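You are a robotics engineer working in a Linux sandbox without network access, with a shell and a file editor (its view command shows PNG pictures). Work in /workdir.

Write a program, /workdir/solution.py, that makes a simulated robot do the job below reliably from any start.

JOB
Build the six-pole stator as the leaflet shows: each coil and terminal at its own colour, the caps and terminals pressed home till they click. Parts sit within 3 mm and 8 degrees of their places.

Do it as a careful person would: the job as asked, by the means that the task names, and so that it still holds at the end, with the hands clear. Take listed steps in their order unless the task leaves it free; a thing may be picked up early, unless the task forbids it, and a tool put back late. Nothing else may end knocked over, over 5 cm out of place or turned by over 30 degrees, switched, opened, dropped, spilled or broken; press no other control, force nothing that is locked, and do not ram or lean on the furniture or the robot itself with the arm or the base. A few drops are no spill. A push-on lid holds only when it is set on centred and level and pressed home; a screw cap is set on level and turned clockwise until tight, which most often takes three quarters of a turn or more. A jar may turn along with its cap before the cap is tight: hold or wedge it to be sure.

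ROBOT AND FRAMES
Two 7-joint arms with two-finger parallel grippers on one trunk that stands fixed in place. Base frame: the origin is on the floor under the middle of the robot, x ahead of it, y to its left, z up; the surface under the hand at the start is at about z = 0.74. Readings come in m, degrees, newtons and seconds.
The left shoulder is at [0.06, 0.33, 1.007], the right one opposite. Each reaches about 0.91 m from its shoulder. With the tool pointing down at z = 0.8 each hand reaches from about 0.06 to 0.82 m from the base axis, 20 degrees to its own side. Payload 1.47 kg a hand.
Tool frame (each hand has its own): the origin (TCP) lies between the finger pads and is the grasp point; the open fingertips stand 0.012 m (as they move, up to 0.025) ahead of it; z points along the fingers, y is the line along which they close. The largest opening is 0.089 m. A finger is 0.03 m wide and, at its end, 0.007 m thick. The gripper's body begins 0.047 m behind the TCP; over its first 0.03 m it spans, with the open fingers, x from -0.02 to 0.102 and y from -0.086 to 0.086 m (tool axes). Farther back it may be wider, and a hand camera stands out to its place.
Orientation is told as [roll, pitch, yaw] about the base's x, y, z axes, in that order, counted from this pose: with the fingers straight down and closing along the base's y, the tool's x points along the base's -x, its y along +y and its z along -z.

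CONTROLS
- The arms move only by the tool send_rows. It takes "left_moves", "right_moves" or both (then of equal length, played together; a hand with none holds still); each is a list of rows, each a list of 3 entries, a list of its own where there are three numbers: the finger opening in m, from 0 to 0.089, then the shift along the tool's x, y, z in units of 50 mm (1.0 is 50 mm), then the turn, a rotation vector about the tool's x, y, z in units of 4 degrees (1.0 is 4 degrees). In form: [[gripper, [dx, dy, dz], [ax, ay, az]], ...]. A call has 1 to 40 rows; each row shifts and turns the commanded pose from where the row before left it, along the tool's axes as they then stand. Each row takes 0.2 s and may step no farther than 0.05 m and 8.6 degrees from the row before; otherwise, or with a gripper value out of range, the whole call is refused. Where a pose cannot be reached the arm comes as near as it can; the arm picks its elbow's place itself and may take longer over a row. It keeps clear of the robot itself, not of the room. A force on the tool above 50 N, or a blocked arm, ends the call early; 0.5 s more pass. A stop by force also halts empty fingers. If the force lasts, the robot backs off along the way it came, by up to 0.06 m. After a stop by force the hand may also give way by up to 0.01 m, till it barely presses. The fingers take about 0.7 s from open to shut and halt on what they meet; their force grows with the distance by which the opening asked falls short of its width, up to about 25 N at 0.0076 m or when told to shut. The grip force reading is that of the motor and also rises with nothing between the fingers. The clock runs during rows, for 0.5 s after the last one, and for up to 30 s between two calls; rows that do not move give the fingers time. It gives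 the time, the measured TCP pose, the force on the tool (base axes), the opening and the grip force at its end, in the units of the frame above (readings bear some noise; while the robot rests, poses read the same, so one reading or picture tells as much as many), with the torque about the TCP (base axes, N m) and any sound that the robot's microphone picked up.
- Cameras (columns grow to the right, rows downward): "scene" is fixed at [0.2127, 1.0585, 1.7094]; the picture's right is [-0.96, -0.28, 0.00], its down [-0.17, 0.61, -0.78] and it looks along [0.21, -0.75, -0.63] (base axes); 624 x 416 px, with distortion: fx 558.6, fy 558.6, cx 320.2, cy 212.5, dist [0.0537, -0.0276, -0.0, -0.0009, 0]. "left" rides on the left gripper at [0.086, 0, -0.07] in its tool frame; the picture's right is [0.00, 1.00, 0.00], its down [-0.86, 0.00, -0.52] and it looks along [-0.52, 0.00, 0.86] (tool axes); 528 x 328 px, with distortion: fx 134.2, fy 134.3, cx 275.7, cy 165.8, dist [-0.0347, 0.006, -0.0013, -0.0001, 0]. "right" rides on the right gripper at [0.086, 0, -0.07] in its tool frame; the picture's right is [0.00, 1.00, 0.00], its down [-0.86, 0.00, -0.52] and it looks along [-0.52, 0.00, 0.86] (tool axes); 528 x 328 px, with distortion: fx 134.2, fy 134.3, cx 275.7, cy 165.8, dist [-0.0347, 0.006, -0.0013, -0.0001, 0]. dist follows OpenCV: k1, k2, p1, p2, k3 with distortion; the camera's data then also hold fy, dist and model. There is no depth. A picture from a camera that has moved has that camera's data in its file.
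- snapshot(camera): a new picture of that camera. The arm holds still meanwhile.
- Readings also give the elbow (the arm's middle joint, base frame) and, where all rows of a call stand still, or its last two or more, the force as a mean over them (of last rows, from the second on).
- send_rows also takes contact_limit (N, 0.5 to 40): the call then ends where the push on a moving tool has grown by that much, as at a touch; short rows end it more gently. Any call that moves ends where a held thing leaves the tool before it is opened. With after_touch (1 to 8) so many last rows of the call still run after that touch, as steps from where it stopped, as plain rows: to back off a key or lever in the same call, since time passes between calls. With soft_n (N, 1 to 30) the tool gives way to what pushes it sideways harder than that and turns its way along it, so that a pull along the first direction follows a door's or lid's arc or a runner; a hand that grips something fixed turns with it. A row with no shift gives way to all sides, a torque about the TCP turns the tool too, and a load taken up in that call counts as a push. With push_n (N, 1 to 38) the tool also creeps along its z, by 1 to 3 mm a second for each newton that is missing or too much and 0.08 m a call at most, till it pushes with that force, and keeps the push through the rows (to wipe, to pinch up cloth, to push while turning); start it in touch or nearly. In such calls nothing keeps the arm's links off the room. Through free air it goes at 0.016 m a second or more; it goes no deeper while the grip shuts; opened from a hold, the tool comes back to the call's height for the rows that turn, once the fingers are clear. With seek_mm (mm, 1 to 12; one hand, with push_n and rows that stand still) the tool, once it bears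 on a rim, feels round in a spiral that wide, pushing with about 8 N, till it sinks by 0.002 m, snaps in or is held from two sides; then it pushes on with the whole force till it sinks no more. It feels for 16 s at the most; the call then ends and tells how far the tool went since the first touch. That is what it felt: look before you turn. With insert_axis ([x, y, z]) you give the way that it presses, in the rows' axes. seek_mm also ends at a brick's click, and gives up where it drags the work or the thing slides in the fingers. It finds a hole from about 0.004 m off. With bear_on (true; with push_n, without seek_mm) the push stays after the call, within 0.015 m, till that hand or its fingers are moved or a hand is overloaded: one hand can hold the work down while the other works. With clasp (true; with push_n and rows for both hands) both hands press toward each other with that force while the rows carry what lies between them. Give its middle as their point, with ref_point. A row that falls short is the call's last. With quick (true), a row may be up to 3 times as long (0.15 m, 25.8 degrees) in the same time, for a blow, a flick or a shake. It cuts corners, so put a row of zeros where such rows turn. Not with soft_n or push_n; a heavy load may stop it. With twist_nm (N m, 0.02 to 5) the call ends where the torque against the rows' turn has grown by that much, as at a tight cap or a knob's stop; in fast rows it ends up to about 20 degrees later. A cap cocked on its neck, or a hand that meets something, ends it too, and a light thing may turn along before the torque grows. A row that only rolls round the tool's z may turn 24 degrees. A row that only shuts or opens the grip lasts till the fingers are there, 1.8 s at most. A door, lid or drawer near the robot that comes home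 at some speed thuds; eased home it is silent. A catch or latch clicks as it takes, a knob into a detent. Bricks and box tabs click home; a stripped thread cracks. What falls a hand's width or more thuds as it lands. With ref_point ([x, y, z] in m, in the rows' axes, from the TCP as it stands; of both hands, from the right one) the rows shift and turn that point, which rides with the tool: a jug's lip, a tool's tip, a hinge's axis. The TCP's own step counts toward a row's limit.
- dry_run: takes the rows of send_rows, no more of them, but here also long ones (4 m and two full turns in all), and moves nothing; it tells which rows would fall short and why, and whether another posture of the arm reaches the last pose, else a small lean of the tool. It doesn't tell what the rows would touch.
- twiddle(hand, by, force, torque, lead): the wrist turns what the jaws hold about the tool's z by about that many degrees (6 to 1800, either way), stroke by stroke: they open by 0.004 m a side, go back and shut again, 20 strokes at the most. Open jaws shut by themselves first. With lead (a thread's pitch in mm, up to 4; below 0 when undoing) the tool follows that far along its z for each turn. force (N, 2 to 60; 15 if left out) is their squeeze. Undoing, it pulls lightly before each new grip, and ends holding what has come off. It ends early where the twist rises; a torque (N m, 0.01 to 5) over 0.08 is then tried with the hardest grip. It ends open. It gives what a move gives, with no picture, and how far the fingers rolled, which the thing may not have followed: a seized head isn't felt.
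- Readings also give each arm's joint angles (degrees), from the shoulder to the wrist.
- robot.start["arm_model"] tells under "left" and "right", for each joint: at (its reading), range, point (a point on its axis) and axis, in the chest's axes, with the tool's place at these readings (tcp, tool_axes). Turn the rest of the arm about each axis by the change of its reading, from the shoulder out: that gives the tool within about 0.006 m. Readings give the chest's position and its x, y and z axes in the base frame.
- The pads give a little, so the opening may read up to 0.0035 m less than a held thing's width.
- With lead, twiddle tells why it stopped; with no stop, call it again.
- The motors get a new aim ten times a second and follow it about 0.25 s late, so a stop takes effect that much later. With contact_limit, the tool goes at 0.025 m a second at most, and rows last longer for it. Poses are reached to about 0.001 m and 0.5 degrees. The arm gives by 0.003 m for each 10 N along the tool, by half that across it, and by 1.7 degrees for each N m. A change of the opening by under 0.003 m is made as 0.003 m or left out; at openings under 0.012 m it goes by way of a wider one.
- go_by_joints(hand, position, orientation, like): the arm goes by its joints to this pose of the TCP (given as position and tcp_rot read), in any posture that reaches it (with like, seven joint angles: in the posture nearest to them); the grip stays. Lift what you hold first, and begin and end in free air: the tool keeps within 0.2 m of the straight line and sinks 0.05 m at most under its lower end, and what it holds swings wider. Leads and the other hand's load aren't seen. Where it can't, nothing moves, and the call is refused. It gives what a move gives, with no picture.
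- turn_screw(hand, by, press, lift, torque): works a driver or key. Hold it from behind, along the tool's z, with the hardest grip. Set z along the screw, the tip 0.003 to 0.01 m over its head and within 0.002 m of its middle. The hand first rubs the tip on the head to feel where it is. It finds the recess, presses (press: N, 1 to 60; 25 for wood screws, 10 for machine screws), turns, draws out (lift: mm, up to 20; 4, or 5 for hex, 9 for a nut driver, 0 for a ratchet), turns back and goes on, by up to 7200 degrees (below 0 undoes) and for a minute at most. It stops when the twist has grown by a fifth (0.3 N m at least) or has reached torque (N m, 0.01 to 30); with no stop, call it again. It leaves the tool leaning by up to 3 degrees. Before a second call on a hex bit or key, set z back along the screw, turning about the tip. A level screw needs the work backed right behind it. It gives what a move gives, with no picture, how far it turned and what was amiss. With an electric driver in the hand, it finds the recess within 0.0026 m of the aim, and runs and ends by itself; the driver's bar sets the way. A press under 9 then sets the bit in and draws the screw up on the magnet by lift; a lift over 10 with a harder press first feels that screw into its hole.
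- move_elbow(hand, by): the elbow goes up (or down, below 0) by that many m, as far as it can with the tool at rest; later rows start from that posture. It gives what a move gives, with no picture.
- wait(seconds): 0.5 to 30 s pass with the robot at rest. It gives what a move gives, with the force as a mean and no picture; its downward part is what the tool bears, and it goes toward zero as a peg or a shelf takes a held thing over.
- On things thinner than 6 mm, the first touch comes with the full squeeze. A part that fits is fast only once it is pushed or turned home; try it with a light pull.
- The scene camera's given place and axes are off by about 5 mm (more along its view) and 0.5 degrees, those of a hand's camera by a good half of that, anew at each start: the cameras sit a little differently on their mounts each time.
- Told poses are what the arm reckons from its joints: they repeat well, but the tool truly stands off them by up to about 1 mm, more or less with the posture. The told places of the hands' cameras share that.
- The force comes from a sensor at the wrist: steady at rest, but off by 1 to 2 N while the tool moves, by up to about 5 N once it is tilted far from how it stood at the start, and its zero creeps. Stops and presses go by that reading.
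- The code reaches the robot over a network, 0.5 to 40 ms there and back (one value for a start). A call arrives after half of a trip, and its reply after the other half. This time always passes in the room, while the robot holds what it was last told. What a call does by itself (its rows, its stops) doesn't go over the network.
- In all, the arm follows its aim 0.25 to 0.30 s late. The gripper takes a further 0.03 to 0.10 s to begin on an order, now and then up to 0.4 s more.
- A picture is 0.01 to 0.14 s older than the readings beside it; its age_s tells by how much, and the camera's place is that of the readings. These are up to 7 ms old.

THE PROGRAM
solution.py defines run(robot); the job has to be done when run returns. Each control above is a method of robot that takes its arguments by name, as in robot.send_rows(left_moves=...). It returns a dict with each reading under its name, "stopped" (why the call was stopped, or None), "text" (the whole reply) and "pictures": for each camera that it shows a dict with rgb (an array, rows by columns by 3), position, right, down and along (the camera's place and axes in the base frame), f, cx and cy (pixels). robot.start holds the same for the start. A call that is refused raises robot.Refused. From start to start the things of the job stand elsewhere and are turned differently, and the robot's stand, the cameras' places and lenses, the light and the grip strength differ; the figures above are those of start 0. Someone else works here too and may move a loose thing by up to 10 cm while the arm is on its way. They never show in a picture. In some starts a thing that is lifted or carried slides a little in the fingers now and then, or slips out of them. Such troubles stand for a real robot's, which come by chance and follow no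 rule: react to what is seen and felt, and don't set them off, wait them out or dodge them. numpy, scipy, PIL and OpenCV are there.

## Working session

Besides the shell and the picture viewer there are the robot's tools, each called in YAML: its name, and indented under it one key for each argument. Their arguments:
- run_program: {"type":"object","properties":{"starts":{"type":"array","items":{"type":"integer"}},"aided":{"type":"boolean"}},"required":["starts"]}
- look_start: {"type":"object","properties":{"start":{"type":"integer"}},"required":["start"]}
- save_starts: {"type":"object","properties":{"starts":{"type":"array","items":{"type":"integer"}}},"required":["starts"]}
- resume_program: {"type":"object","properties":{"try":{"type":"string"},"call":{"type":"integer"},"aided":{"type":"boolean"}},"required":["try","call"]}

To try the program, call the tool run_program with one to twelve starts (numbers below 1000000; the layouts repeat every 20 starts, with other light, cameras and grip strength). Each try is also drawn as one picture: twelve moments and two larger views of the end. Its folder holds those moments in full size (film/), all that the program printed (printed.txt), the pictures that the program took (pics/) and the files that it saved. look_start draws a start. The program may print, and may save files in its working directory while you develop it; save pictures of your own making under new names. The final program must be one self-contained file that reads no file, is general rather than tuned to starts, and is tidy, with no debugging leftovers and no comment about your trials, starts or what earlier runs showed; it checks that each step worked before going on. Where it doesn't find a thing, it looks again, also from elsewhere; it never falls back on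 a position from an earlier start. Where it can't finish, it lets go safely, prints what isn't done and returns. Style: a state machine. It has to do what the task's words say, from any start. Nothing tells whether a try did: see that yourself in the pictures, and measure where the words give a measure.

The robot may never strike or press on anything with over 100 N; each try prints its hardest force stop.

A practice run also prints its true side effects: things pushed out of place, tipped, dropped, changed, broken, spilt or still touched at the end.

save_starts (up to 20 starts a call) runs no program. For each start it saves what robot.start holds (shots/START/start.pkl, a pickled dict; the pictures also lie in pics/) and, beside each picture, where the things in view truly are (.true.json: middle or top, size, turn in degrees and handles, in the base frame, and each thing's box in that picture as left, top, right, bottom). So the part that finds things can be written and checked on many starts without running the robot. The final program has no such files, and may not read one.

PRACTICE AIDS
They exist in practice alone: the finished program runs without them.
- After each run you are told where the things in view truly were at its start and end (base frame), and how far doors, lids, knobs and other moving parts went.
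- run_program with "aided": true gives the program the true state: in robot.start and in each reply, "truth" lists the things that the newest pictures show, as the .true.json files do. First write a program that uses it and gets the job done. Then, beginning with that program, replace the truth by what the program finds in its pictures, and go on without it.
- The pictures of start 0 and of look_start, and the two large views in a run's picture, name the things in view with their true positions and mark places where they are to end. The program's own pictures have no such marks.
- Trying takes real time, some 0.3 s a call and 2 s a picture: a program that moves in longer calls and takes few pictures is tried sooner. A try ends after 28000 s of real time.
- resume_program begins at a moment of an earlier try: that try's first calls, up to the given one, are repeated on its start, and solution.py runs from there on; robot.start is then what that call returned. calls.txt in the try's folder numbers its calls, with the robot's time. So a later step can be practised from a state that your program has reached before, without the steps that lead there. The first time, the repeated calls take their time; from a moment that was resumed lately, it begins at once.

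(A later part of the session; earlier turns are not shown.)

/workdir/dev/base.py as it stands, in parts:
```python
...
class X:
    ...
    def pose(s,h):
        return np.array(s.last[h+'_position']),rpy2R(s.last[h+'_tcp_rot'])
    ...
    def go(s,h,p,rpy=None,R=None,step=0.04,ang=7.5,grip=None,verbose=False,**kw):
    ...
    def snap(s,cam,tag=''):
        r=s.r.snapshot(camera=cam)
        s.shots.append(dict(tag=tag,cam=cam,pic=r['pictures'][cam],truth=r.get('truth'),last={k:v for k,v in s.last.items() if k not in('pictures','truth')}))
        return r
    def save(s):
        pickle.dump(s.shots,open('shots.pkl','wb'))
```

```bash
cd /workdir/runs/003_start1; ls . pics film; cut -c1-250 printed.txt | head -120; cat calls.txt | cut -c1-200
```

```text
.:
calls.txt
film
film.png
pics
printed.txt
shots.pkl
solution.py

film:
00_0s.png
01_1s.png
02_1s.png
03_7s.png
04_7s.png
05_13s.png
06_13s.png
07_20s.png
08_20s.png
09_25s.png
10_25s.png
11_25s.png

pics:
000_left.json
000_left.png
000_right.json
000_right.png
000_scene.json
000_scene.png
002_scene.json
002_scene.png
004_left.json
004_left.png
006_left.json
006_left.png
009_left.json
009_left.png
011_left.json
011_left.png
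013_left.json
013_left.png
017_left.json
017_left.png
019_left.json
019_left.png
024_right.json
024_right.png
026_right.json
026_right.png
029_right.json
029_right.png
dict_keys(['stopped', 'text', 'time', 'left_position', 'left_tcp_rot', 'left_contact_force', 'left_wrist_torque', 'left_width', 'left_finger_force', 'left_joint angles', 'left_elbow', 'right_position', 'right_tcp_rot', 'right_contact_force', 'right_w
right goal [ 0.4  -0.35  1.  ] at [0.3998, -0.3498, 1.0] [0.0, 0.0, 0.1] F [0.1, 0.8, 0.0] w 0.0888 None t 1.4 []
time: 1.4
left_position: [0.4432, 0.1339, 1.0119]
left_tcp_rot: [0.0, 0.0, 0.0]
left_contact_force: [-0.1, 0.2, -0.1]
left_wrist_torque: [-0.03, -0.01, 0.01]
left_width: 0.0888
left_finger_force: 0.2
left_joint angles: [41.1, -9.2, -13.1, 119.2, -2.2, 69.7, -151.0]
left_elbow: [0.0699, 0.3371, 1.3041]
right_position: [0.3998, -0.3498, 1.0]
right_tcp_rot: [0.0, 0.0, 0.1]
right_contact_force: [0.1, 0.8, 0.0]
right_wrist_torque: [-0.11, 0.01, 0.0]
right_width: 0.0888
right_finger_force: 0.0
right_joint angles: [66.1, -49.9, -51.4, 134.0, -37.0, 84.0, -148.5]
right_elbow: [0.0149, -0.5319, 1.221]
right joints allow a turn about the tool's z of: [360.0, -60.0]
chest position: [-0.0002, 0.0002, 1.007]
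chest axes: [[1.0, 0.0, 0.0], [0.0, 1.0, -0.0002], [0.0, 0.0002, 1.0]]
taken dict_keys(['stopped', 'text', 'taken', 'truth', 'pictures']) [{'name': 'yellow-topped pole coil', 'centre': [0.292, 0.081, 0.774], 'size': [0.037, 0.034, 0.068], 'yaw': 46.0, 'tilt': 0, 'foot_top_z': [0.74, 0.808]}, {'name': 'green-topped pole 
left goal [0.43 0.   0.95] at [0.4308, 0.0007, 0.951] [0.0, 0.0, 0.0] F [-0.2, 0.0, -0.1] w 0.0888 None t 3.5 []
taken [{'name': 'yellow-topped pole coil', 'centre': [0.292, 0.081, 0.774], 'size': [0.037, 0.034, 0.068], 'yaw': 46.0, 'tilt': 0, 'foot_top_z': [0.74, 0.808]}, {'name': 'green-topped pole coil', 'centre': [0.371, 0.246, 0.774], 'size': [0.037, 0.034
left goal [0.47 0.   0.86] at [0.4697, -0.001, 0.8596] [0.0, 0.0, 0.0] F [-0.2, 0.3, -0.1] w 0.0888 None t 5.5 []
[{'name': 'yellow-topped pole coil', 'centre': [0.292, 0.081, 0.774], 'size': [0.037, 0.034, 0.068], 'yaw': 46.0, 'tilt': 0, 'foot_top_z': [0.74, 0.808]}, {'name': 'green-topped pole coil', 'centre': [0.371, 0.246, 0.774], 'size': [0.037, 0.034, 0.06
left goal [0.55 0.   1.  ] at [0.5499, 0.0003, 0.9997] [0.0, -19.9, 0.0] F [0.3, 0.5, -0.7] w 0.0888 None t 7.1 []
left goal [0.74 0.1  0.99] at [0.7392, 0.0979, 0.9921] [-0.4, -15.1, -0.1] F [0.0, -0.2, 0.5] w 0.0888 None t 8.8 []
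left goal [0.7  0.1  0.92] at [0.7005, 0.1019, 0.9208] [0.3, -15.3, -0.1] F [0.2, 0.0, 0.7] w 0.0888 None t 10.0 []
left goal [0.62 0.1  1.  ] at [0.6197, 0.1003, 0.9979] [0.1, -14.9, 0.0] F [-0.4, -0.1, -0.2] w 0.0888 None t 11.2 []
left goal [ 0.74 -0.1   0.99] at [0.7038, -0.0401, 0.9921] [0.1, -14.8, 0.0] F [0.0, -0.1, 0.4] w 0.0888 None t 13.0 []
left goal [ 0.7  -0.1   0.92] at [0.7012, -0.0597, 0.968] [0.0, -15.1, 0.1] F [0.1, 0.1, 0.6] w 0.0888 None t 14.1 []
left goal [ 0.62 -0.1   1.  ] at [0.6207, -0.0989, 0.9997] [0.0, -15.0, 0.1] F [-0.1, 0.0, 0.3] w 0.0888 None t 16.1 []
left goal [0.4 0.3 1. ] at [0.4007, 0.2991, 0.9989] [-0.3, 0.1, -0.1] F [0.1, 0.0, -0.3] w 0.0888 None t 19.8 []
right goal [ 0.5  -0.23  0.83] at [0.5011, -0.2296, 0.8298] [-0.2, 0.2, 0.1] F [0.7, -0.2, -0.3] w 0.0888 None t 21.5 []
[{'name': 'yellow-topped pole coil', 'centre': [0.292, 0.081, 0.774], 'size': [0.037, 0.034, 0.068], 'yaw': 46.0, 'tilt': 0, 'foot_top_z': [0.74, 0.808]}, {'name': 'green-topped pole coil', 'centre': [0.371, 0.246, 0.774], 'size': [0.037, 0.034, 0.06
right goal [ 0.33 -0.2   0.85] at [0.3292, -0.2003, 0.8504] [0.3, -0.6, -0.4] F [0.1, 0.1, 0.5] w 0.0888 None t 23.1 []
[{'name': 'yellow-topped pole coil', 'centre': [0.292, 0.081, 0.774], 'size': [0.037, 0.034, 0.068], 'yaw': 46.0, 'tilt': 0, 'foot_top_z': [0.74, 0.808]}, {'name': 'green-topped pole coil', 'centre': [0.371, 0.246, 0.774], 'size': [0.037, 0.034, 0.06
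right goal [ 0.41 -0.39  0.8 ] at [0.4107, -0.3904, 0.7989] [0.0, 0.3, 0.3] F [0.3, -0.1, 0.1] w 0.0888 None t 25.0 []
[{'name': 'yellow-topped pole coil', 'centre': [0.292, 0.081, 0.774], 'size': [0.037, 0.034, 0.068], 'yaw': 46.0, 'tilt': 0, 'foot_top_z': [0.74, 0.808]}, {'name': 'green-topped pole coil', 'centre': [0.371, 0.246, 0.774], 'size': [0.037, 0.034, 0.06
1 1.4 s send_rows
2 1.4 s snapshot
3 3.5 s send_rows
4 3.5 s snapshot
5 5.5 s send_rows
6 5.5 s snapshot
7 7.1 s send_rows
8 7.1 s snapshot
9 8.8 s send_rows
10 8.8 s snapshot
11 10.0 s send_rows
12 10.0 s snapshot
13 11.2 s send_rows
14 13.0 s send_rows
15 13.0 s snapshot
16 14.1 s send_rows
17 14.1 s snapshot
18 16.1 s send_rows
19 19.8 s send_rows
20 21.5 s send_rows
21 21.5 s snapshot
22 23.1 s send_rows
23 23.1 s snapshot
24 25.0 s send_rows
25 25.0 s snapshot
```

View /workdir/runs/003_start1/film.png

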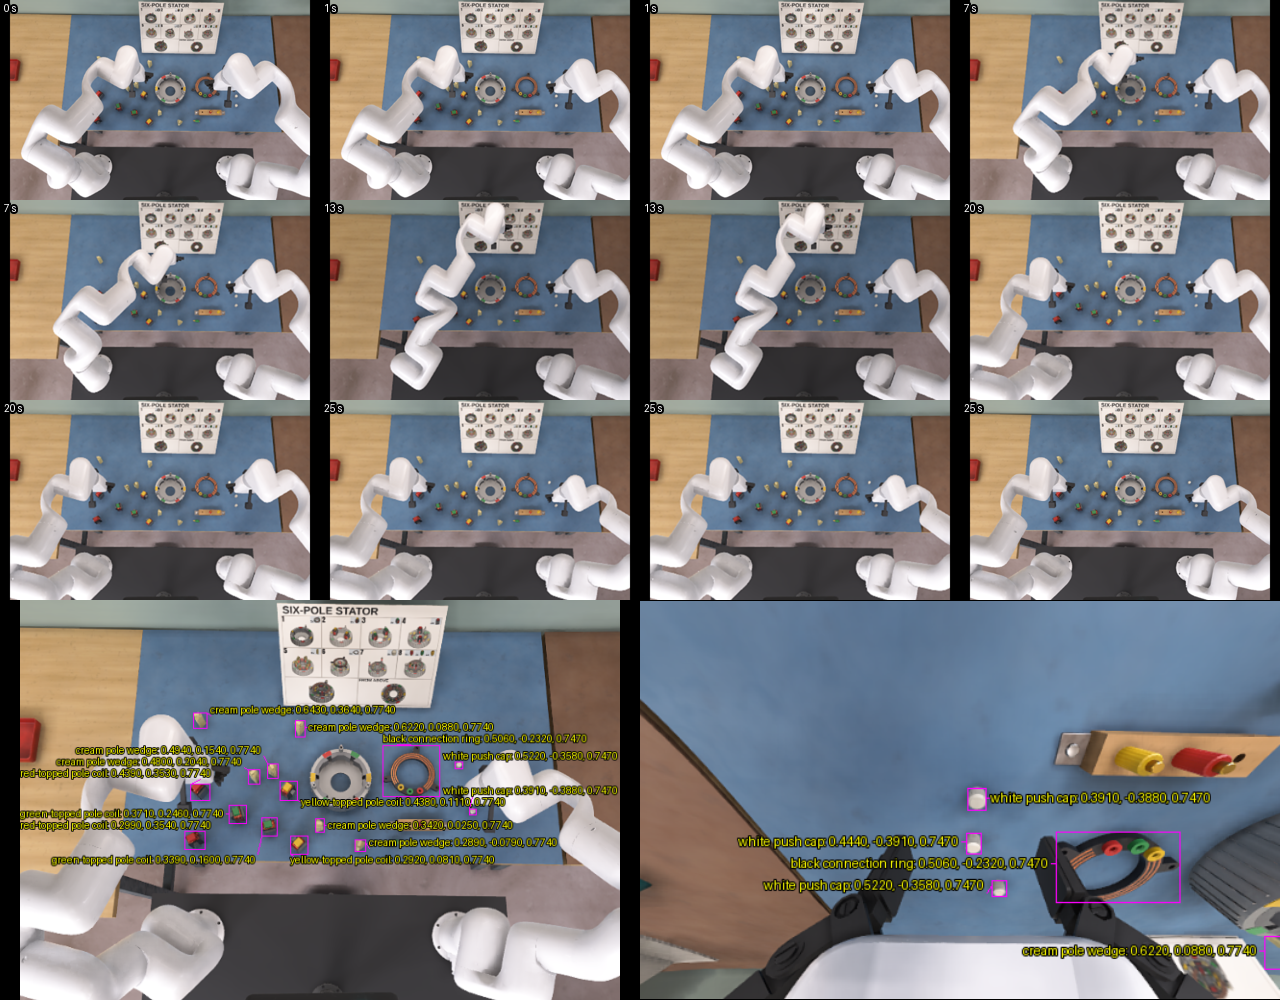

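```bash
cd /workdir; cat > dev/mont.py <<'E'
import sys
from PIL import Image, ImageDraw
def mont(files,out,scale=2,cols=2,rot=False,crop=None):
    ims=[]
    for f in files:
        im=Image.open(f).convert('RGB') if isinstance(f,str) else Image.fromarray(f)
        if crop: im=im.crop(crop)
        if rot: im=im.rotate(180)
        im=im.resize((int(im.width*scale),int(im.height*scale)),Image.BICUBIC)
        if isinstance(f,str): ImageDraw.Draw(im).text((4,4),f.split('/')[-1],fill=(255,255,0))
        ims.append(im)
    w=max(i.width for i in ims);h=max(i.height for i in ims)
    W=Image.new('RGB',(w*min(cols,len(ims)),h*((len(ims)+cols-1)//cols)))
    for i,im in enumerate(ims): W.paste(im,(w*(i%cols),h*(i//cols)))
    W.save(out)
if __name__=='__main__':
    mont(sys.argv[5:],sys.argv[1],float(sys.argv[2]),int(sys.argv[3]),int(sys.argv[4]))
E
cd runs/003_start1/pics; python3 /workdir/dev/mont.py /tmp/a.png 1.8 2 1 011_left.png 013_left.png 017_left.png 019_left.png;  python3 /workdir/dev/mont.py /tmp/b.png 1.8 2 1 004_left.png 006_left.png 024_right.png 026_right.png
```

```text
(no output)
```

View /tmp/a.png

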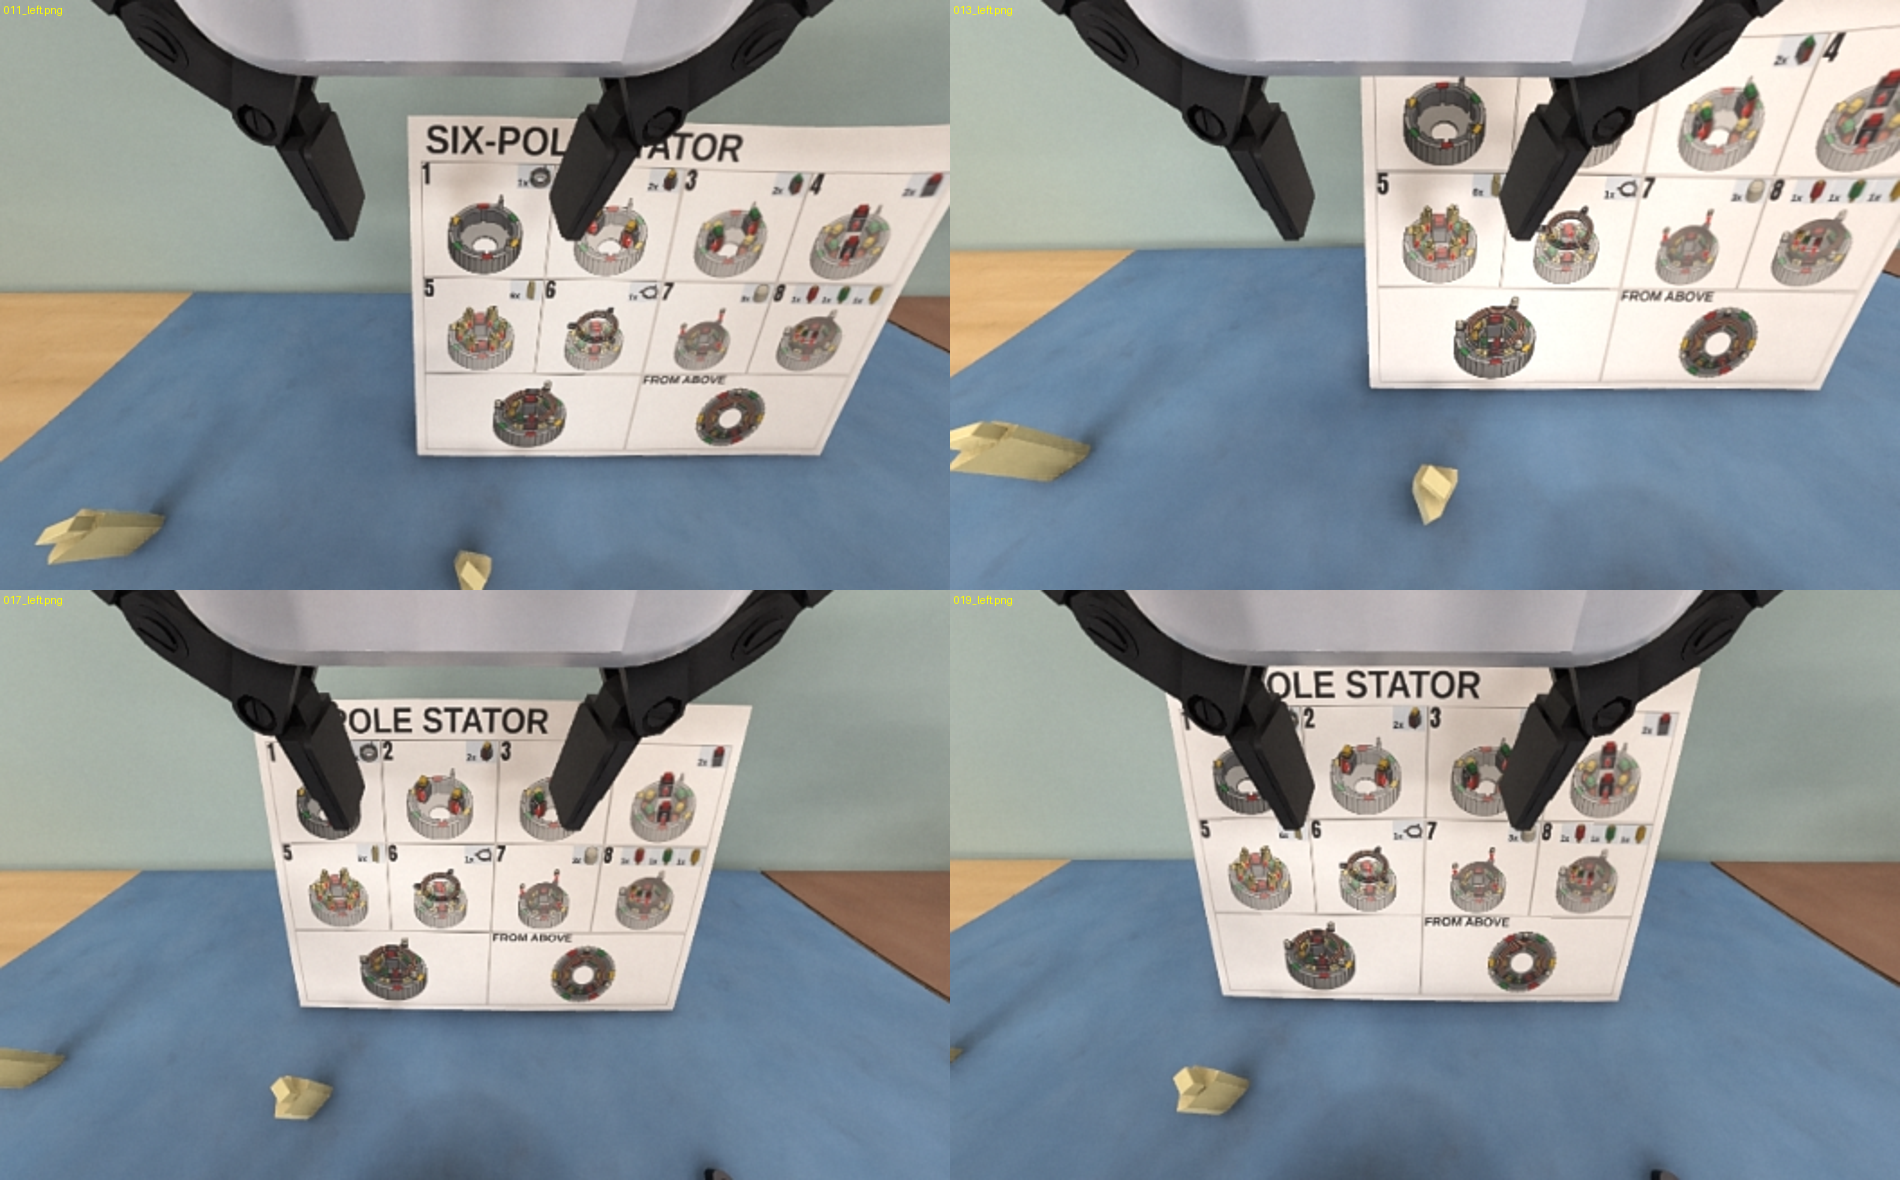

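View /tmp/b.png

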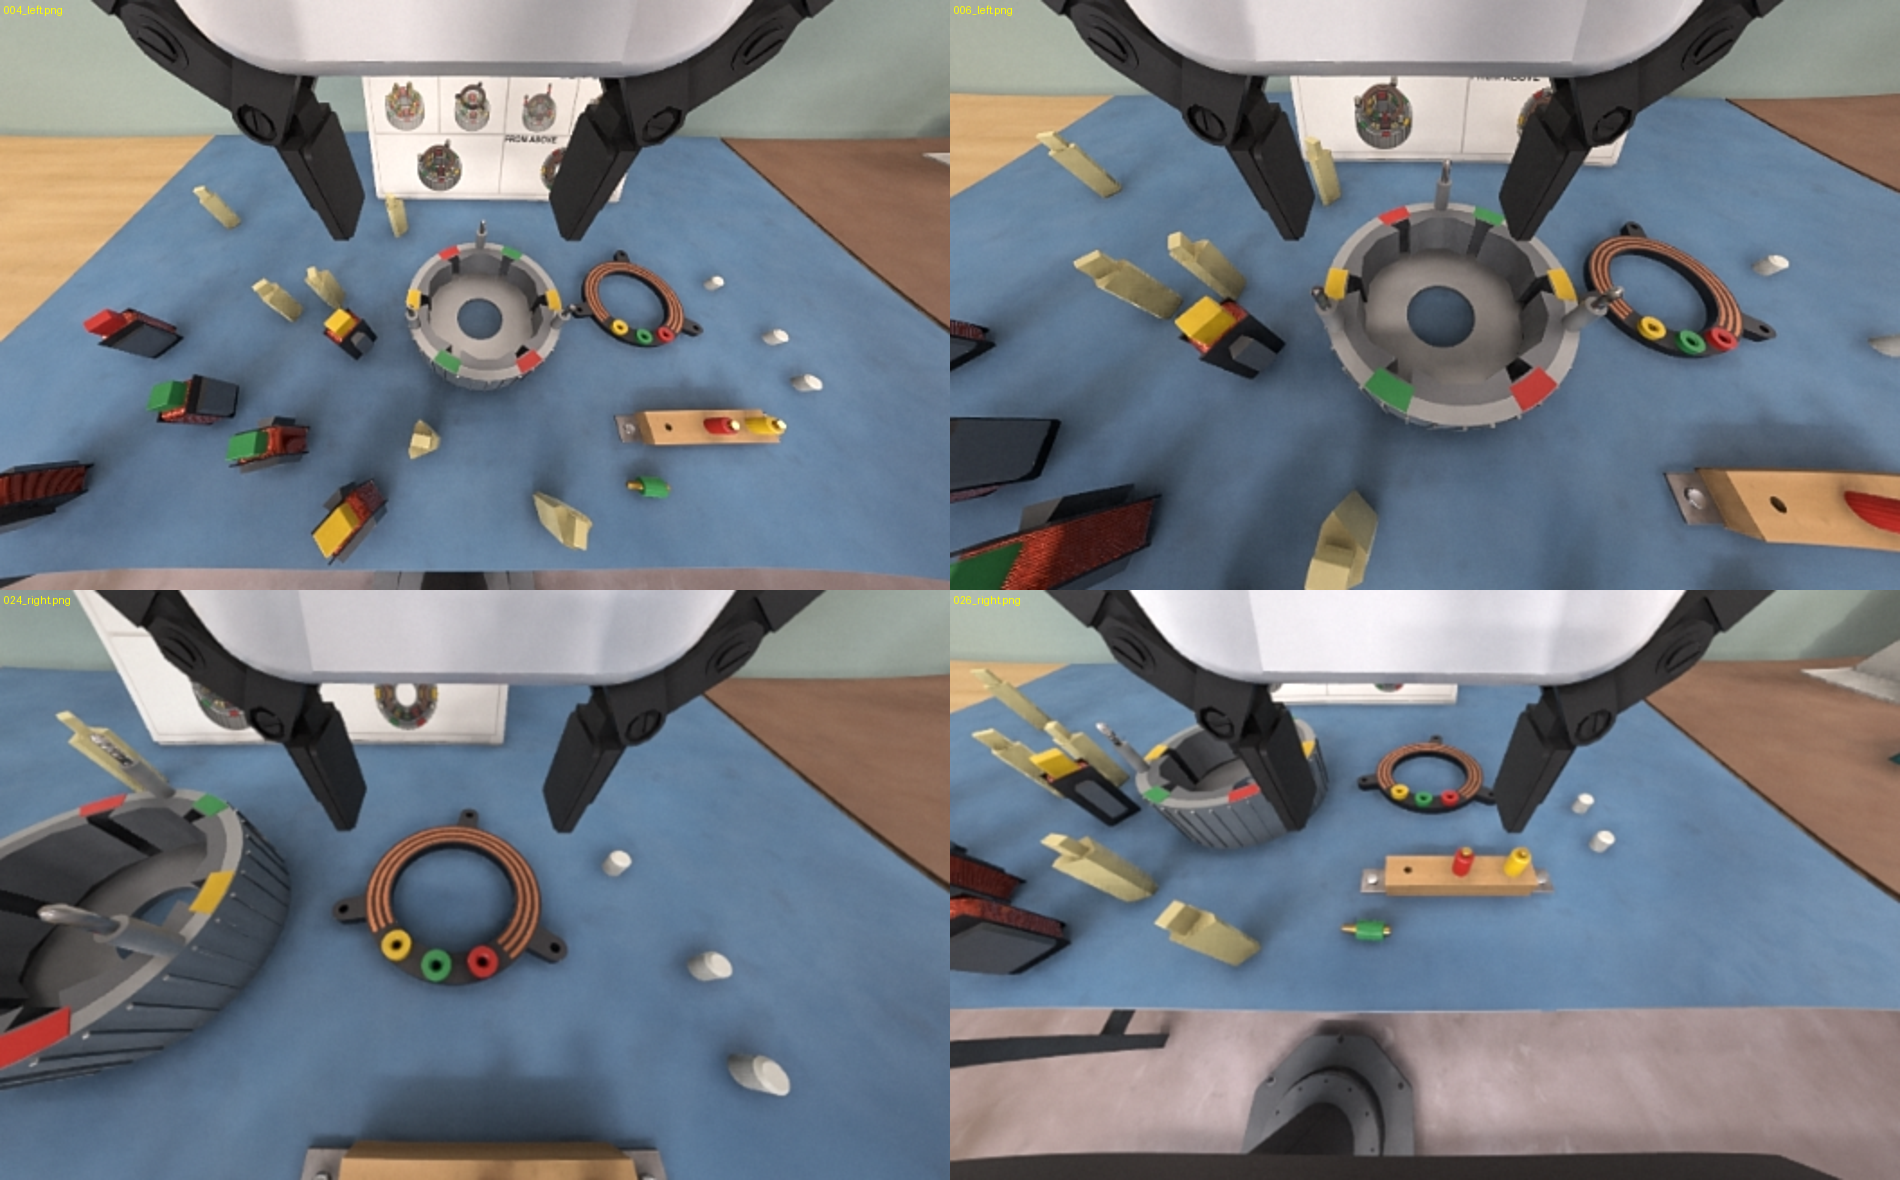

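```bash
cd /workdir && cat >> dev/base.py <<'E'
    def yaw_of(s,h):
        return s.yaw.get(h,0.0) if hasattr(s,'yaw') else 0.0
    def goy(s,h,p,yaw,pitch=0,**kw):
        """tool down, unwrapped yaw"""
        if not hasattr(s,'yaw'): s.yaw={}
        y0=s.yaw_of(h); p0,_=s.pose(h); p=np.array(p,float)
        n=int(max(1,np.ceil(abs(yaw-y0)/150)))
        for i in range(1,n+1):
            L=s.go(h,p0+(p-p0)*i/n,[0,pitch*i/n,y0+(yaw-y0)*i/n],**kw)
        s.yaw[h]=yaw
        return L
    def settle(s,h):
        s.last=s.r.send_rows(**{h+'_moves':[[s.grip[h],[0,0,0],[0,0,0]]]*2})
    def view(s,h,c,yaw,z,back=0.02,tag=''):
        d=np.array([np.cos(np.radians(yaw)),np.sin(np.radians(yaw))])
        s.goy(h,[*(np.array(c)+d*back),z],yaw); s.settle(h)
        return s.snap(h,tag)
E
cat > dev/e2.py <<'E'
def run(robot):
    x=X(robot)
    x.go('right',[0.30,-0.50,1.0],[0,0,0])
    H=[0.478,0.0]
    x.goy('left',[0.48,0.0,0.95],0)
    for yaw in (0,60,120,180,240,300):
        x.view('left',H,yaw,0.875,0.04,'H')
        print(x.last['left_joint angles'])
    for yaw in (270,150,30):
        x.view('left',H,yaw,0.95,0.03,'H')
    x.goy('left',[0.438,0.111,0.9],0)
    C=[0.299,0.354]
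    x.goy('left',[*C,0.9],29)
    for yaw in (29,74,119,209,299):
        x.view('left',C,yaw,0.83,0.0,'C')
        print(x.last['left_joint angles'])
    x.view('left',C,299,0.83,0.08,'C')
    x.goy('left',[*C,0.9],292)
    C=[0.643,0.364]
    x.goy('left',[*C,0.9],292)
    for yaw in (292,202,112,67,22):
        x.view('left',C,yaw,0.83,0.0,'W')
        print(x.last['left_joint angles'])
    x.view('left',C,22,0.83,0.08,'W')
    x.view('left',C,22,0.785,0.0,'W')
    x.view('left',C,112,0.785,0.0,'W')
    x.view('left',C,202,0.785,0.0,'W')
    x.goy('left',[*C,0.9],100)
    x.goy('left',[0.3,0.5,1.0],0)
    x.goy('right',[0.48,0.0,0.95],0)
    for yaw in (0,-60,-120,-180,-240,-300):
        x.view('right',H,yaw,0.875,0.04,'H')
        print(x.last['right_joint angles'])
    for yaw in (-270,-150,-30):
        x.view('right',H,yaw,0.95,0.03,'H')
    C=[0.506,-0.232]
    x.goy('right',[*C,0.9],0)
    for yaw in (0,-90,-180,-270):
        x.view('right',C,yaw,0.81,0.03,'R')
    x.goy('right',[*C,0.9],-180)
    C=[0.33,-0.24]
    x.goy('right',[*C,0.9],-180)
    for yaw in (-180,-90,0):
        x.view('right',C,yaw,0.82,0.02,'B')
    C=[0.285,-0.17]
    x.view('right',C,0,0.82,0.02,'T')
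    x.view('right',C,0,0.765,0.0,'T')
    x.goy('right',[*C,0.85],0)
    x.goy('right',[0.391,-0.388,0.85],0)
    x.view('right',[0.391,-0.388],0,0.765,0.0,'K')
    for g in (0.06,0.04,0.025):
        x.grip['right']=g; x.settle('right'); x.settle('right'); x.snap('right','K')
    x.goy('right',[0.391,-0.388,0.85],0)
    for g in (0.012,0.0):
        x.grip['right']=g; x.settle('right'); x.settle('right'); x.snap('right','K')
    x.save()
E
cat dev/base.py dev/e2.py > solution.py
```

```text
(no output)
```

run_program:
  starts: [1]

```text
start 1: the program ran to its end; ended at 186 s after 159 calls; force stops 0; side effects: none; picture: runs/004_start1/film.png
truly, at the start (base frame, m): yellow-topped pole coil middle [0.292, 0.081, 0.774], turned 46.0 degrees; green-topped pole coil middle [0.371, 0.246, 0.774], turned 108.0 degrees; red-topped pole coil middle [0.299, 0.354, 0.774], turned -151.0 degrees; yellow-topped pole coil middle [0.438, 0.111, 0.774], turned -124.0 degrees; green-topped pole coil middle [0.339, 0.16, 0.774], turned 13.0 degrees; red-topped pole coil middle [0.439, 0.353, 0.774], turned 53.0 degrees; cream pole wedge middle [0.48, 0.204, 0.774], turned 137.0 degrees; cream pole wedge middle [0.289, -0.079, 0.774], turned -19.0 degrees; cream pole wedge middle [0.342, 0.025, 0.774], turned 80.0 degrees; cream pole wedge middle [0.643, 0.364, 0.774], turned 112.0 degrees; cream pole wedge middle [0.494, 0.154, 0.774], turned 27.0 degrees; cream pole wedge middle [0.622, 0.088, 0.774], turned -127.0 degrees; black connection ring middle [0.506, -0.232, 0.747], turned -100.0 degrees; white push cap middle [0.444, -0.391, 0.747], turned 79.0 degrees; white push cap middle [0.391, -0.388, 0.747], turned 162.0 degrees; white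 push cap middle [0.522, -0.358, 0.747], turned -175.0 degrees
truly, at the end (base frame, m): yellow-topped pole coil middle [0.292, 0.081, 0.774], turned 46.0 degrees; green-topped pole coil middle [0.371, 0.246, 0.774], turned 108.0 degrees; red-topped pole coil middle [0.299, 0.354, 0.774], turned -151.0 degrees; yellow-topped pole coil middle [0.438, 0.111, 0.774], turned -124.0 degrees; green-topped pole coil middle [0.339, 0.16, 0.774], turned 13.0 degrees; red-topped pole coil middle [0.439, 0.353, 0.774], turned 53.0 degrees; cream pole wedge middle [0.48, 0.204, 0.774], turned 137.0 degrees; cream pole wedge middle [0.289, -0.079, 0.774], turned -19.0 degrees; cream pole wedge middle [0.342, 0.025, 0.774], turned 80.0 degrees; cream pole wedge middle [0.643, 0.364, 0.774], turned 112.0 degrees; cream pole wedge middle [0.494, 0.154, 0.774], turned 27.0 degrees; cream pole wedge middle [0.622, 0.088, 0.774], turned -127.0 degrees; black connection ring middle [0.506, -0.232, 0.747], turned -100.0 degrees; white push cap middle [0.444, -0.391, 0.747], turned 79.0 degrees; white push cap middle [0.391, -0.388, 0.747], turned 162.0 degrees; white push cap middle [0.522, -0.358, 0.747], turned -175.0 degrees
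6 0.875 ] at [0.4946, 0.0338, 0.8751] [0.2, -0.1, 65.1] F [0.2, 0.3, -0.4] w 0.0888 None t 120.5 []
[175.5, -35.8, -125.8, 99.7, -32.4, 61.6, 175.4]
right goal [0.478 0.03  0.95 ] at [0.4777, 0.0295, 0.9504] [-0.3, 0.0, 90.2] F [0.0, 0.5, -0.3] w 0.0888 None t 123.0 []
right goal [ 0.452 -0.015  0.95 ] at [0.4519, -0.0154, 0.9499] [-0.1, 0.0, -149.8] F [0.1, 0.2, -0.2] w 0.0888 None t 127.7 []
right goal [ 0.504 -0.015  0.95 ] at [0.5044, -0.0142, 0.9502] [-0.1, 0.2, -30.0] F [0.3, 0.2, -0.2] w 0.0888 None t 132.6 []
right goal [ 0.506 -0.232  0.9  ] at [0.5059, -0.232, 0.9002] [0.4, -0.5, 0.2] F [0.2, 0.4, 0.0] w 0.0888 None t 135.3 []
right goal [ 0.536 -0.232  0.81 ] at [0.5361, -0.2328, 0.8093] [-0.3, 0.4, 0.1] F [0.4, 0.4, -0.2] w 0.0888 None t 136.4 []
right goal [ 0.506 -0.262  0.81 ] at [0.5057, -0.2615, 0.8095] [-0.1, 0.0, -90.2] F [-0.1, 0.4, -0.2] w 0.0888 None t 140.6 []
right goal [ 0.476 -0.232  0.81 ] at [0.4765, -0.2319, 0.8097] [0.2, 0.0, -179.9] F [0.3, 0.4, 0.1] w 0.0888 None t 144.7 []
right goal [ 0.506 -0.202  0.81 ] at [0.5063, -0.2021, 0.8097] [0.0, 0.0, 89.6] F [0.3, 0.5, 0.1] w 0.0888 None t 148.8 []
right goal [ 0.506 -0.232  0.9  ] at [0.506, -0.2328, 0.9001] [-0.3, 0.2, -179.8] F [0.3, 0.0, -0.1] w 0.0888 None t 152.9 []
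right goal [ 0.33 -0.24  0.9 ] at [0.3299, -0.2385, 0.9] [0.1, 0.1, 179.9] F [0.2, 0.5, 0.2] w 0.0888 None t 154.5 []
right goal [ 0.31 -0.24  0.82] at [0.309, -0.2404, 0.8195] [0.2, -0.2, -180.0] F [0.3, 0.5, -0.1] w 0.0888 None t 155.6 []
right goal [ 0.33 -0.26  0.82] at [0.3305, -0.2602, 0.8199] [-0.1, 0.1, -90.0] F [0.4, 0.5, 0.0] w 0.0888 None t 159.7 []
right goal [ 0.35 -0.24  0.82] at [0.3501, -0.2393, 0.8198] [0.0, 0.1, -0.1] F [0.1, 0.3, -0.4] w 0.0888 None t 163.6 []
right goal [ 0.305 -0.17   0.82 ] at [0.304, -0.1694, 0.8199] [-0.2, 0.0, 0.2] F [0.3, 0.6, -0.2] w 0.0888 None t 165.8 []
right goal [ 0.285 -0.17   0.765] at [0.2856, -0.1708, 0.7653] [0.2, -0.1, -0.3] F [0.4, -0.1, -0.2] w 0.0888 None t 167.7 []
right goal [ 0.285 -0.17   0.85 ] at [0.2853, -0.169, 0.8503] [-0.1, 0.0, 0.2] F [0.1, 0.3, -0.5] w 0.0888 None t 169.8 []
right goal [ 0.391 -0.388  0.85 ] at [0.3907, -0.3891, 0.8492] [-0.1, 0.2, 0.2] F [0.3, 0.6, -0.3] w 0.0888 None t 171.9 []
right goal [ 0.391 -0.388  0.765] at [0.391, -0.3876, 0.7653] [-0.2, -0.1, -0.2] F [0.3, 0.3, -0.1] w 0.0888 None t 173.2 []
right goal [ 0.391 -0.388  0.85 ] at [0.3915, -0.3876, 0.8501] [0.2, 0.1, -0.2] F [-0.1, 0.1, -0.4] w 0.0248 None t 181.8 []
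```

```bash
cd /workdir/runs/004_start1; cut -c1-150 printed.txt | head -64; python3 - <<'E'
import pickle,sys
sys.path.insert(0,'/workdir/dev')
from mont import mont
S=pickle.load(open('shots.pkl','rb'))
print([(i,s['tag'],s['cam'][0]) for i,s in enumerate(S)])
mont([s['pic']['rgb'] for s in S[:4]],'/tmp/a.png',3,2,True,crop=(120,40,430,270))
E
```

```text
right goal [ 0.3 -0.5  1. ] at [0.3007, -0.4993, 1.0004] [-0.1, 0.0, 0.1] F [0.1, 0.4, 0.1] w 0.0888 None t 2.8 []
left goal [0.48 0.   0.95] at [0.4807, 0.0006, 0.9507] [0.0, 0.0, 0.0] F [-0.1, -0.1, -0.1] w 0.0888 None t 4.9 []
left goal [0.518 0.    0.875] at [0.5171, -0.0004, 0.8749] [0.0, 0.0, 0.0] F [-0.1, 0.0, -0.2] w 0.0888 None t 6.8 []
[41.7, 23.3, -6.7, 102.1, 3.2, 54.8, -146.3]
left goal [0.498  0.0346 0.875 ] at [0.4981, 0.0349, 0.8754] [-0.3, 0.1, 60.1] F [-0.3, 0.3, -0.1] w 0.0888 None t 9.9 []
[49.7, 17.4, -17.0, 111.5, 6.5, 51.7, -90.6]
left goal [0.458  0.0346 0.875 ] at [0.4575, 0.0345, 0.8745] [-0.2, -0.3, 120.1] F [0.0, 0.1, -0.3] w 0.0888 None t 13.2 []
[57.8, 12.2, -21.9, 118.9, 5.5, 50.1, -27.3]
left goal [0.438 0.    0.875] at [0.4385, 0.0001, 0.8753] [-0.1, -0.3, -179.7] F [-0.3, 0.0, -0.2] w 0.0888 None t 16.7 []
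[68.4, 14.1, -28.9, 117.1, 8.9, 51.1, 34.8]
left goal [ 0.458  -0.0346  0.875 ] at [0.4577, -0.0351, 0.8761] [0.1, -0.1, -120.1] F [0.0, 0.3, 0.0] w 0.0888 None t 19.8 []
[75.3, 22.7, -36.5, 108.2, 16.5, 54.2, 91.1]
left goal [ 0.498  -0.0346  0.875 ] at [0.498, -0.0346, 0.8748] [0.0, -0.1, -60.1] F [-0.5, 0.0, -0.1] w 0.0888 None t 24.0 []
[77.9, 32.4, -45.9, 99.4, 26.5, 59.6, 142.6]
left goal [ 0.478 -0.03   0.95 ] at [0.4769, -0.0301, 0.9491] [0.1, -0.3, -90.0] F [-0.1, 0.2, -0.2] w 0.0888 None t 26.3 []
left goal [0.452 0.015 0.95 ] at [0.4534, 0.0154, 0.9498] [-0.1, 0.0, 150.1] F [0.0, -0.1, -0.2] w 0.0888 None t 32.0 []
left goal [0.504 0.015 0.95 ] at [0.5039, 0.0145, 0.9495] [0.2, -0.1, 29.7] F [-0.3, 0.4, -0.2] w 0.0888 None t 37.0 []
left goal [0.438 0.111 0.9  ] at [0.4379, 0.111, 0.8995] [-0.4, -0.1, -0.2] F [-0.3, 0.0, -0.1] w 0.0888 None t 39.4 []
left goal [0.299 0.354 0.9  ] at [0.298, 0.3533, 0.9011] [0.1, 0.1, 29.1] F [-0.1, 0.4, 0.2] w 0.0888 None t 41.3 []
left goal [0.299 0.354 0.83 ] at [0.2985, 0.3538, 0.8306] [0.3, 0.2, 29.0] F [-0.2, 0.2, 0.0] w 0.0888 None t 42.3 []
[21.9, -39.6, -34.0, 171.0, -29.2, 47.4, -135.8]
left goal [0.299 0.354 0.83 ] at [0.2996, 0.3542, 0.8297] [0.0, -0.1, 74.4] F [-0.2, 0.2, -0.5] w 0.0888 None t 45.2 []
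[14.0, -36.7, -24.6, 171.7, -21.1, 44.4, -96.6]
left goal [0.299 0.354 0.83 ] at [0.2996, 0.3544, 0.8306] [0.1, -0.2, 118.8] F [-0.2, 0.1, -0.2] w 0.0888 None t 47.9 []
[6.3, -35.3, -15.1, 171.9, -12.8, 43.4, -58.1]
left goal [0.299 0.354 0.83 ] at [0.2989, 0.3548, 0.8304] [0.3, -0.1, -150.6] F [0.0, 0.2, -0.1] w 0.0888 None t 52.0 []
[-9.5, -34.9, 4.3, 172.3, 4.1, 42.5, 20.2]
left goal [0.299 0.354 0.83 ] at [0.2984, 0.3531, 0.83] [0.3, -0.2, -61.0] F [-0.1, -0.1, -0.4] w 0.0888 None t 55.9 []
[-24.7, -37.5, 24.1, 172.1, 20.9, 44.4, 98.6]
left goal [0.3378 0.284  0.83  ] at [0.3384, 0.2849, 0.8295] [-0.1, 0.0, -60.7] F [0.2, -0.1, -0.2] w 0.0888 None t 58.6 []
left goal [0.299 0.354 0.9  ] at [0.299, 0.3536, 0.9006] [0.0, -0.2, -67.8] F [-0.1, 0.3, -0.3] w 0.0888 None t 61.5 []
left goal [0.643 0.364 0.9  ] at [0.6435, 0.3625, 0.8983] [-0.2, 0.0, -68.3] F [-0.4, 0.3, -0.3] w 0.0888 None t 64.0 []
left goal [0.643 0.364 0.83 ] at [0.6429, 0.3645, 0.8304] [0.2, 0.3, -67.7] F [0.0, 0.4, 0.0] w 0.0888 None t 65.0 []
[-23.5, 32.6, 23.9, 98.6, -16.5, 52.2, 119.5]
left goal [0.643 0.364 0.83 ] at [0.6427, 0.3643, 0.83] [0.1, -0.2, -158.2] F [-0.3, -0.1, -0.3] w 0.0888 None t 69.1 []
[-37.0, 38.1, 41.0, 97.3, -29.0, 56.0, 36.6]
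left goal [0.643 0.364 0.83 ] at [0.6426, 0.3647, 0.8288] [-0.1, -0.1, 111.9] F [0.0, 0.2, -0.1] w 0.0888 None t 73.0 []
[-47.1, 45.8, 55.8, 96.5, -42.7, 61.3, -45.5]
left goal [0.643 0.364 0.83 ] at [0.6429, 0.3637, 0.8308] [0.0, -0.1, 66.9] F [-0.1, 0.3, -0.2] w 0.0888 None t 76.1 []
[-50.6, 50.5, 62.4, 95.8, -49.0, 65.2, -87.4]
left goal [0.643 0.364 0.83 ] at [0.6432, 0.3637, 0.8298] [-0.2, 0.1, 21.9] F [-0.6, 0.5, -0.6] w 0.0888 None t 79.0 []
[-53.2, 55.4, 68.0, 95.0, -54.6, 69.0, -130.0]
left goal [0.7172 0.394  0.83  ] at [0.7169, 0.395, 0.8295] [-0.2, 0.3, 22.0] F [0.0, 0.3, 0.2] w 0.0888 None t 80.9 []
left goal [0.643 0.364 0.785] at [0.6433, 0.3636, 0.7853] [0.3, -0.3, 22.0] F [-0.1, 0.1, -0.2] w 0.0888 None t 83.0 []
left goal [0.643 0.364 0.785] at [0.6434, 0.3632, 0.785] [0.1, -0.2, 112.3] F [0.0, 0.5, -0.3] w 0.0888 None t 87.1 []
left goal [0.643 0.364 0.785] at [0.6438, 0.3643, 0.7844] [0.1, -0.2, -158.0] F [-0.2, 0.1, -0.4] w 0.0888 None t 91.0 []
left goal [0.643 0.364 0.9  ] at [0.6423, 0.3632, 0.9011] [-0.2, 0.1, 100.2] F [0.0, 0.2, -0.3] w 0.0888 None t 95.3 []
left goal [0.3 0.5 1. ] at [0.2991, 0.5009, 1.0007] [0.2, 0.1, -0.4] F [-0.3, 0.1, -0.3] w 0.0888 None t 98.7 []
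right goal [0.48 0.   0.95] at [0.4813, 0.0003, 0.9507] [0.1, 0.1, -0.3] F [0.7, -0.4, 0.1] w 0.0888 None t 102.1 []
right goal [0.518 0.    0.875] at [0.5176, 0.0003, 0.8748] [0.0, -0.2, 0.3] F [0.1, 0.3, -0.2] w 0.0888 None t 103.4 []
[167.4, -38.8, -120.0, 100.1, -37.4, 63.5, -120.6]
right goal [ 0.498  -0.0346  0.875 ] at [0.4981, -0.0348, 0.8748] [0.0, -0.1, -60.2] F [0.2, 0.1, -0.1] w 0.0888 None t 106.9 []
[161.0, -30.3, -119.5, 110.0, -31.3, 58.1, -64.4]
right goal [ 0.458  -0.0346  0.875 ] at [0.4578, -0.0353, 0.8748] [0.1, 0.0, -120.3] F [0.0, 0.3, -0.1] w 0.0888 None t 111.0 []
[157.6, -23.2, -116.5, 118.1, -25.9, 54.0, -4.7]
right goal [ 0.438 -0.     0.875] at [0.4377, 0.0004, 0.8756] [0.0, 0.0, 180.0] F [0.3, 0.1, -0.4] w 0.0888 None t 114.1 []
[162.6, -25.4, -116.1, 116.5, -28.0, 55.1, 60.8]
right goal [0.458  0.0346 0.875 ] at [0.4582, 0.0348, 0.8755] [0.2, -0.2, 119.6] F [0.0, 0.4, -0.2] w 0.0888 None t 117.4 []
[169.2, -35.2, -117.2, 106.4, -35.6, 61.2, 126.4]
right goal [0.498  0.0346 0.875 ] at [0.4946, 0.0338, 0.8751] [0.2, -0.1, 65.1] F [0.2, 0.3, -0.4] w 0.0888 None t 120.5 []
[175.5, -35.8, -125.8, 99.7, -32.4, 61.6, 175.4]
right goal [0.478 0.03  0.95 ] at [0.4777, 0.0295, 0.9504] [-0.3, 0.0, 90.2] F [0.0, 0.5, -0.3] w 0.0888 None t 123.0 []
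right goal [ 0.452 -0.015  0.95 ] at [0.4519, -0.0154, 0.9499] [-0.1, 0.0, -149.8] F [0.1, 0.2, -0.2] w 0.0888 None t 127.7 []
right goal [ 0.504 -0.015  0.95 ] at [0.5044, -0.0142, 0.9502] [-0.1, 0.2, -30.0] F [0.3, 0.2, -0.2] w 0.0888 None t 132.6 []
[(0, 'H', 'l'), (1, 'H', 'l'), (2, 'H', 'l'), (3, 'H', 'l'), (4, 'H', 'l'), (5, 'H', 'l'), (6, 'H', 'l'), (7, 'H', 'l'), (8, 'H', 'l'), (9, 'C', 'l'), (10, 'C', 'l'), (11, 'C', 'l'), (12, 'C', 'l'), (13, 'C', 'l'), (14, 'C', 'l'), (15, 'W', 'l'), (16, 'W', 'l'), (17, 'W', 'l'), (18, 'W', 'l'), (19, 'W', 'l'), (20, 'W', 'l'), (21, 'W', 'l'), (22, 'W', 'l'), (23, 'W', 'l'), (24, 'H', 'r'), (25, 'H', 'r'), (26, 'H', 'r'), (27, 'H', 'r'), (28, 'H', 'r'), (29, 'H', 'r'), (30, 'H', 'r'), (31, 'H', 'r'), (32, 'H', 'r'), (33, 'R', 'r'), (34, 'R', 'r'), (35, 'R', 'r'), (36, 'R', 'r'), (37, 'B', 'r'), (38, 'B', 'r'), (39, 'B', 'r'), (40, 'T', 'r'), (41, 'T', 'r'), (42, 'K', 'r'), (43, 'K', 'r'), (44, 'K', 'r'), (45, 'K', 'r'), (46, 'K', 'r'), (47, 'K', 'r')]
```

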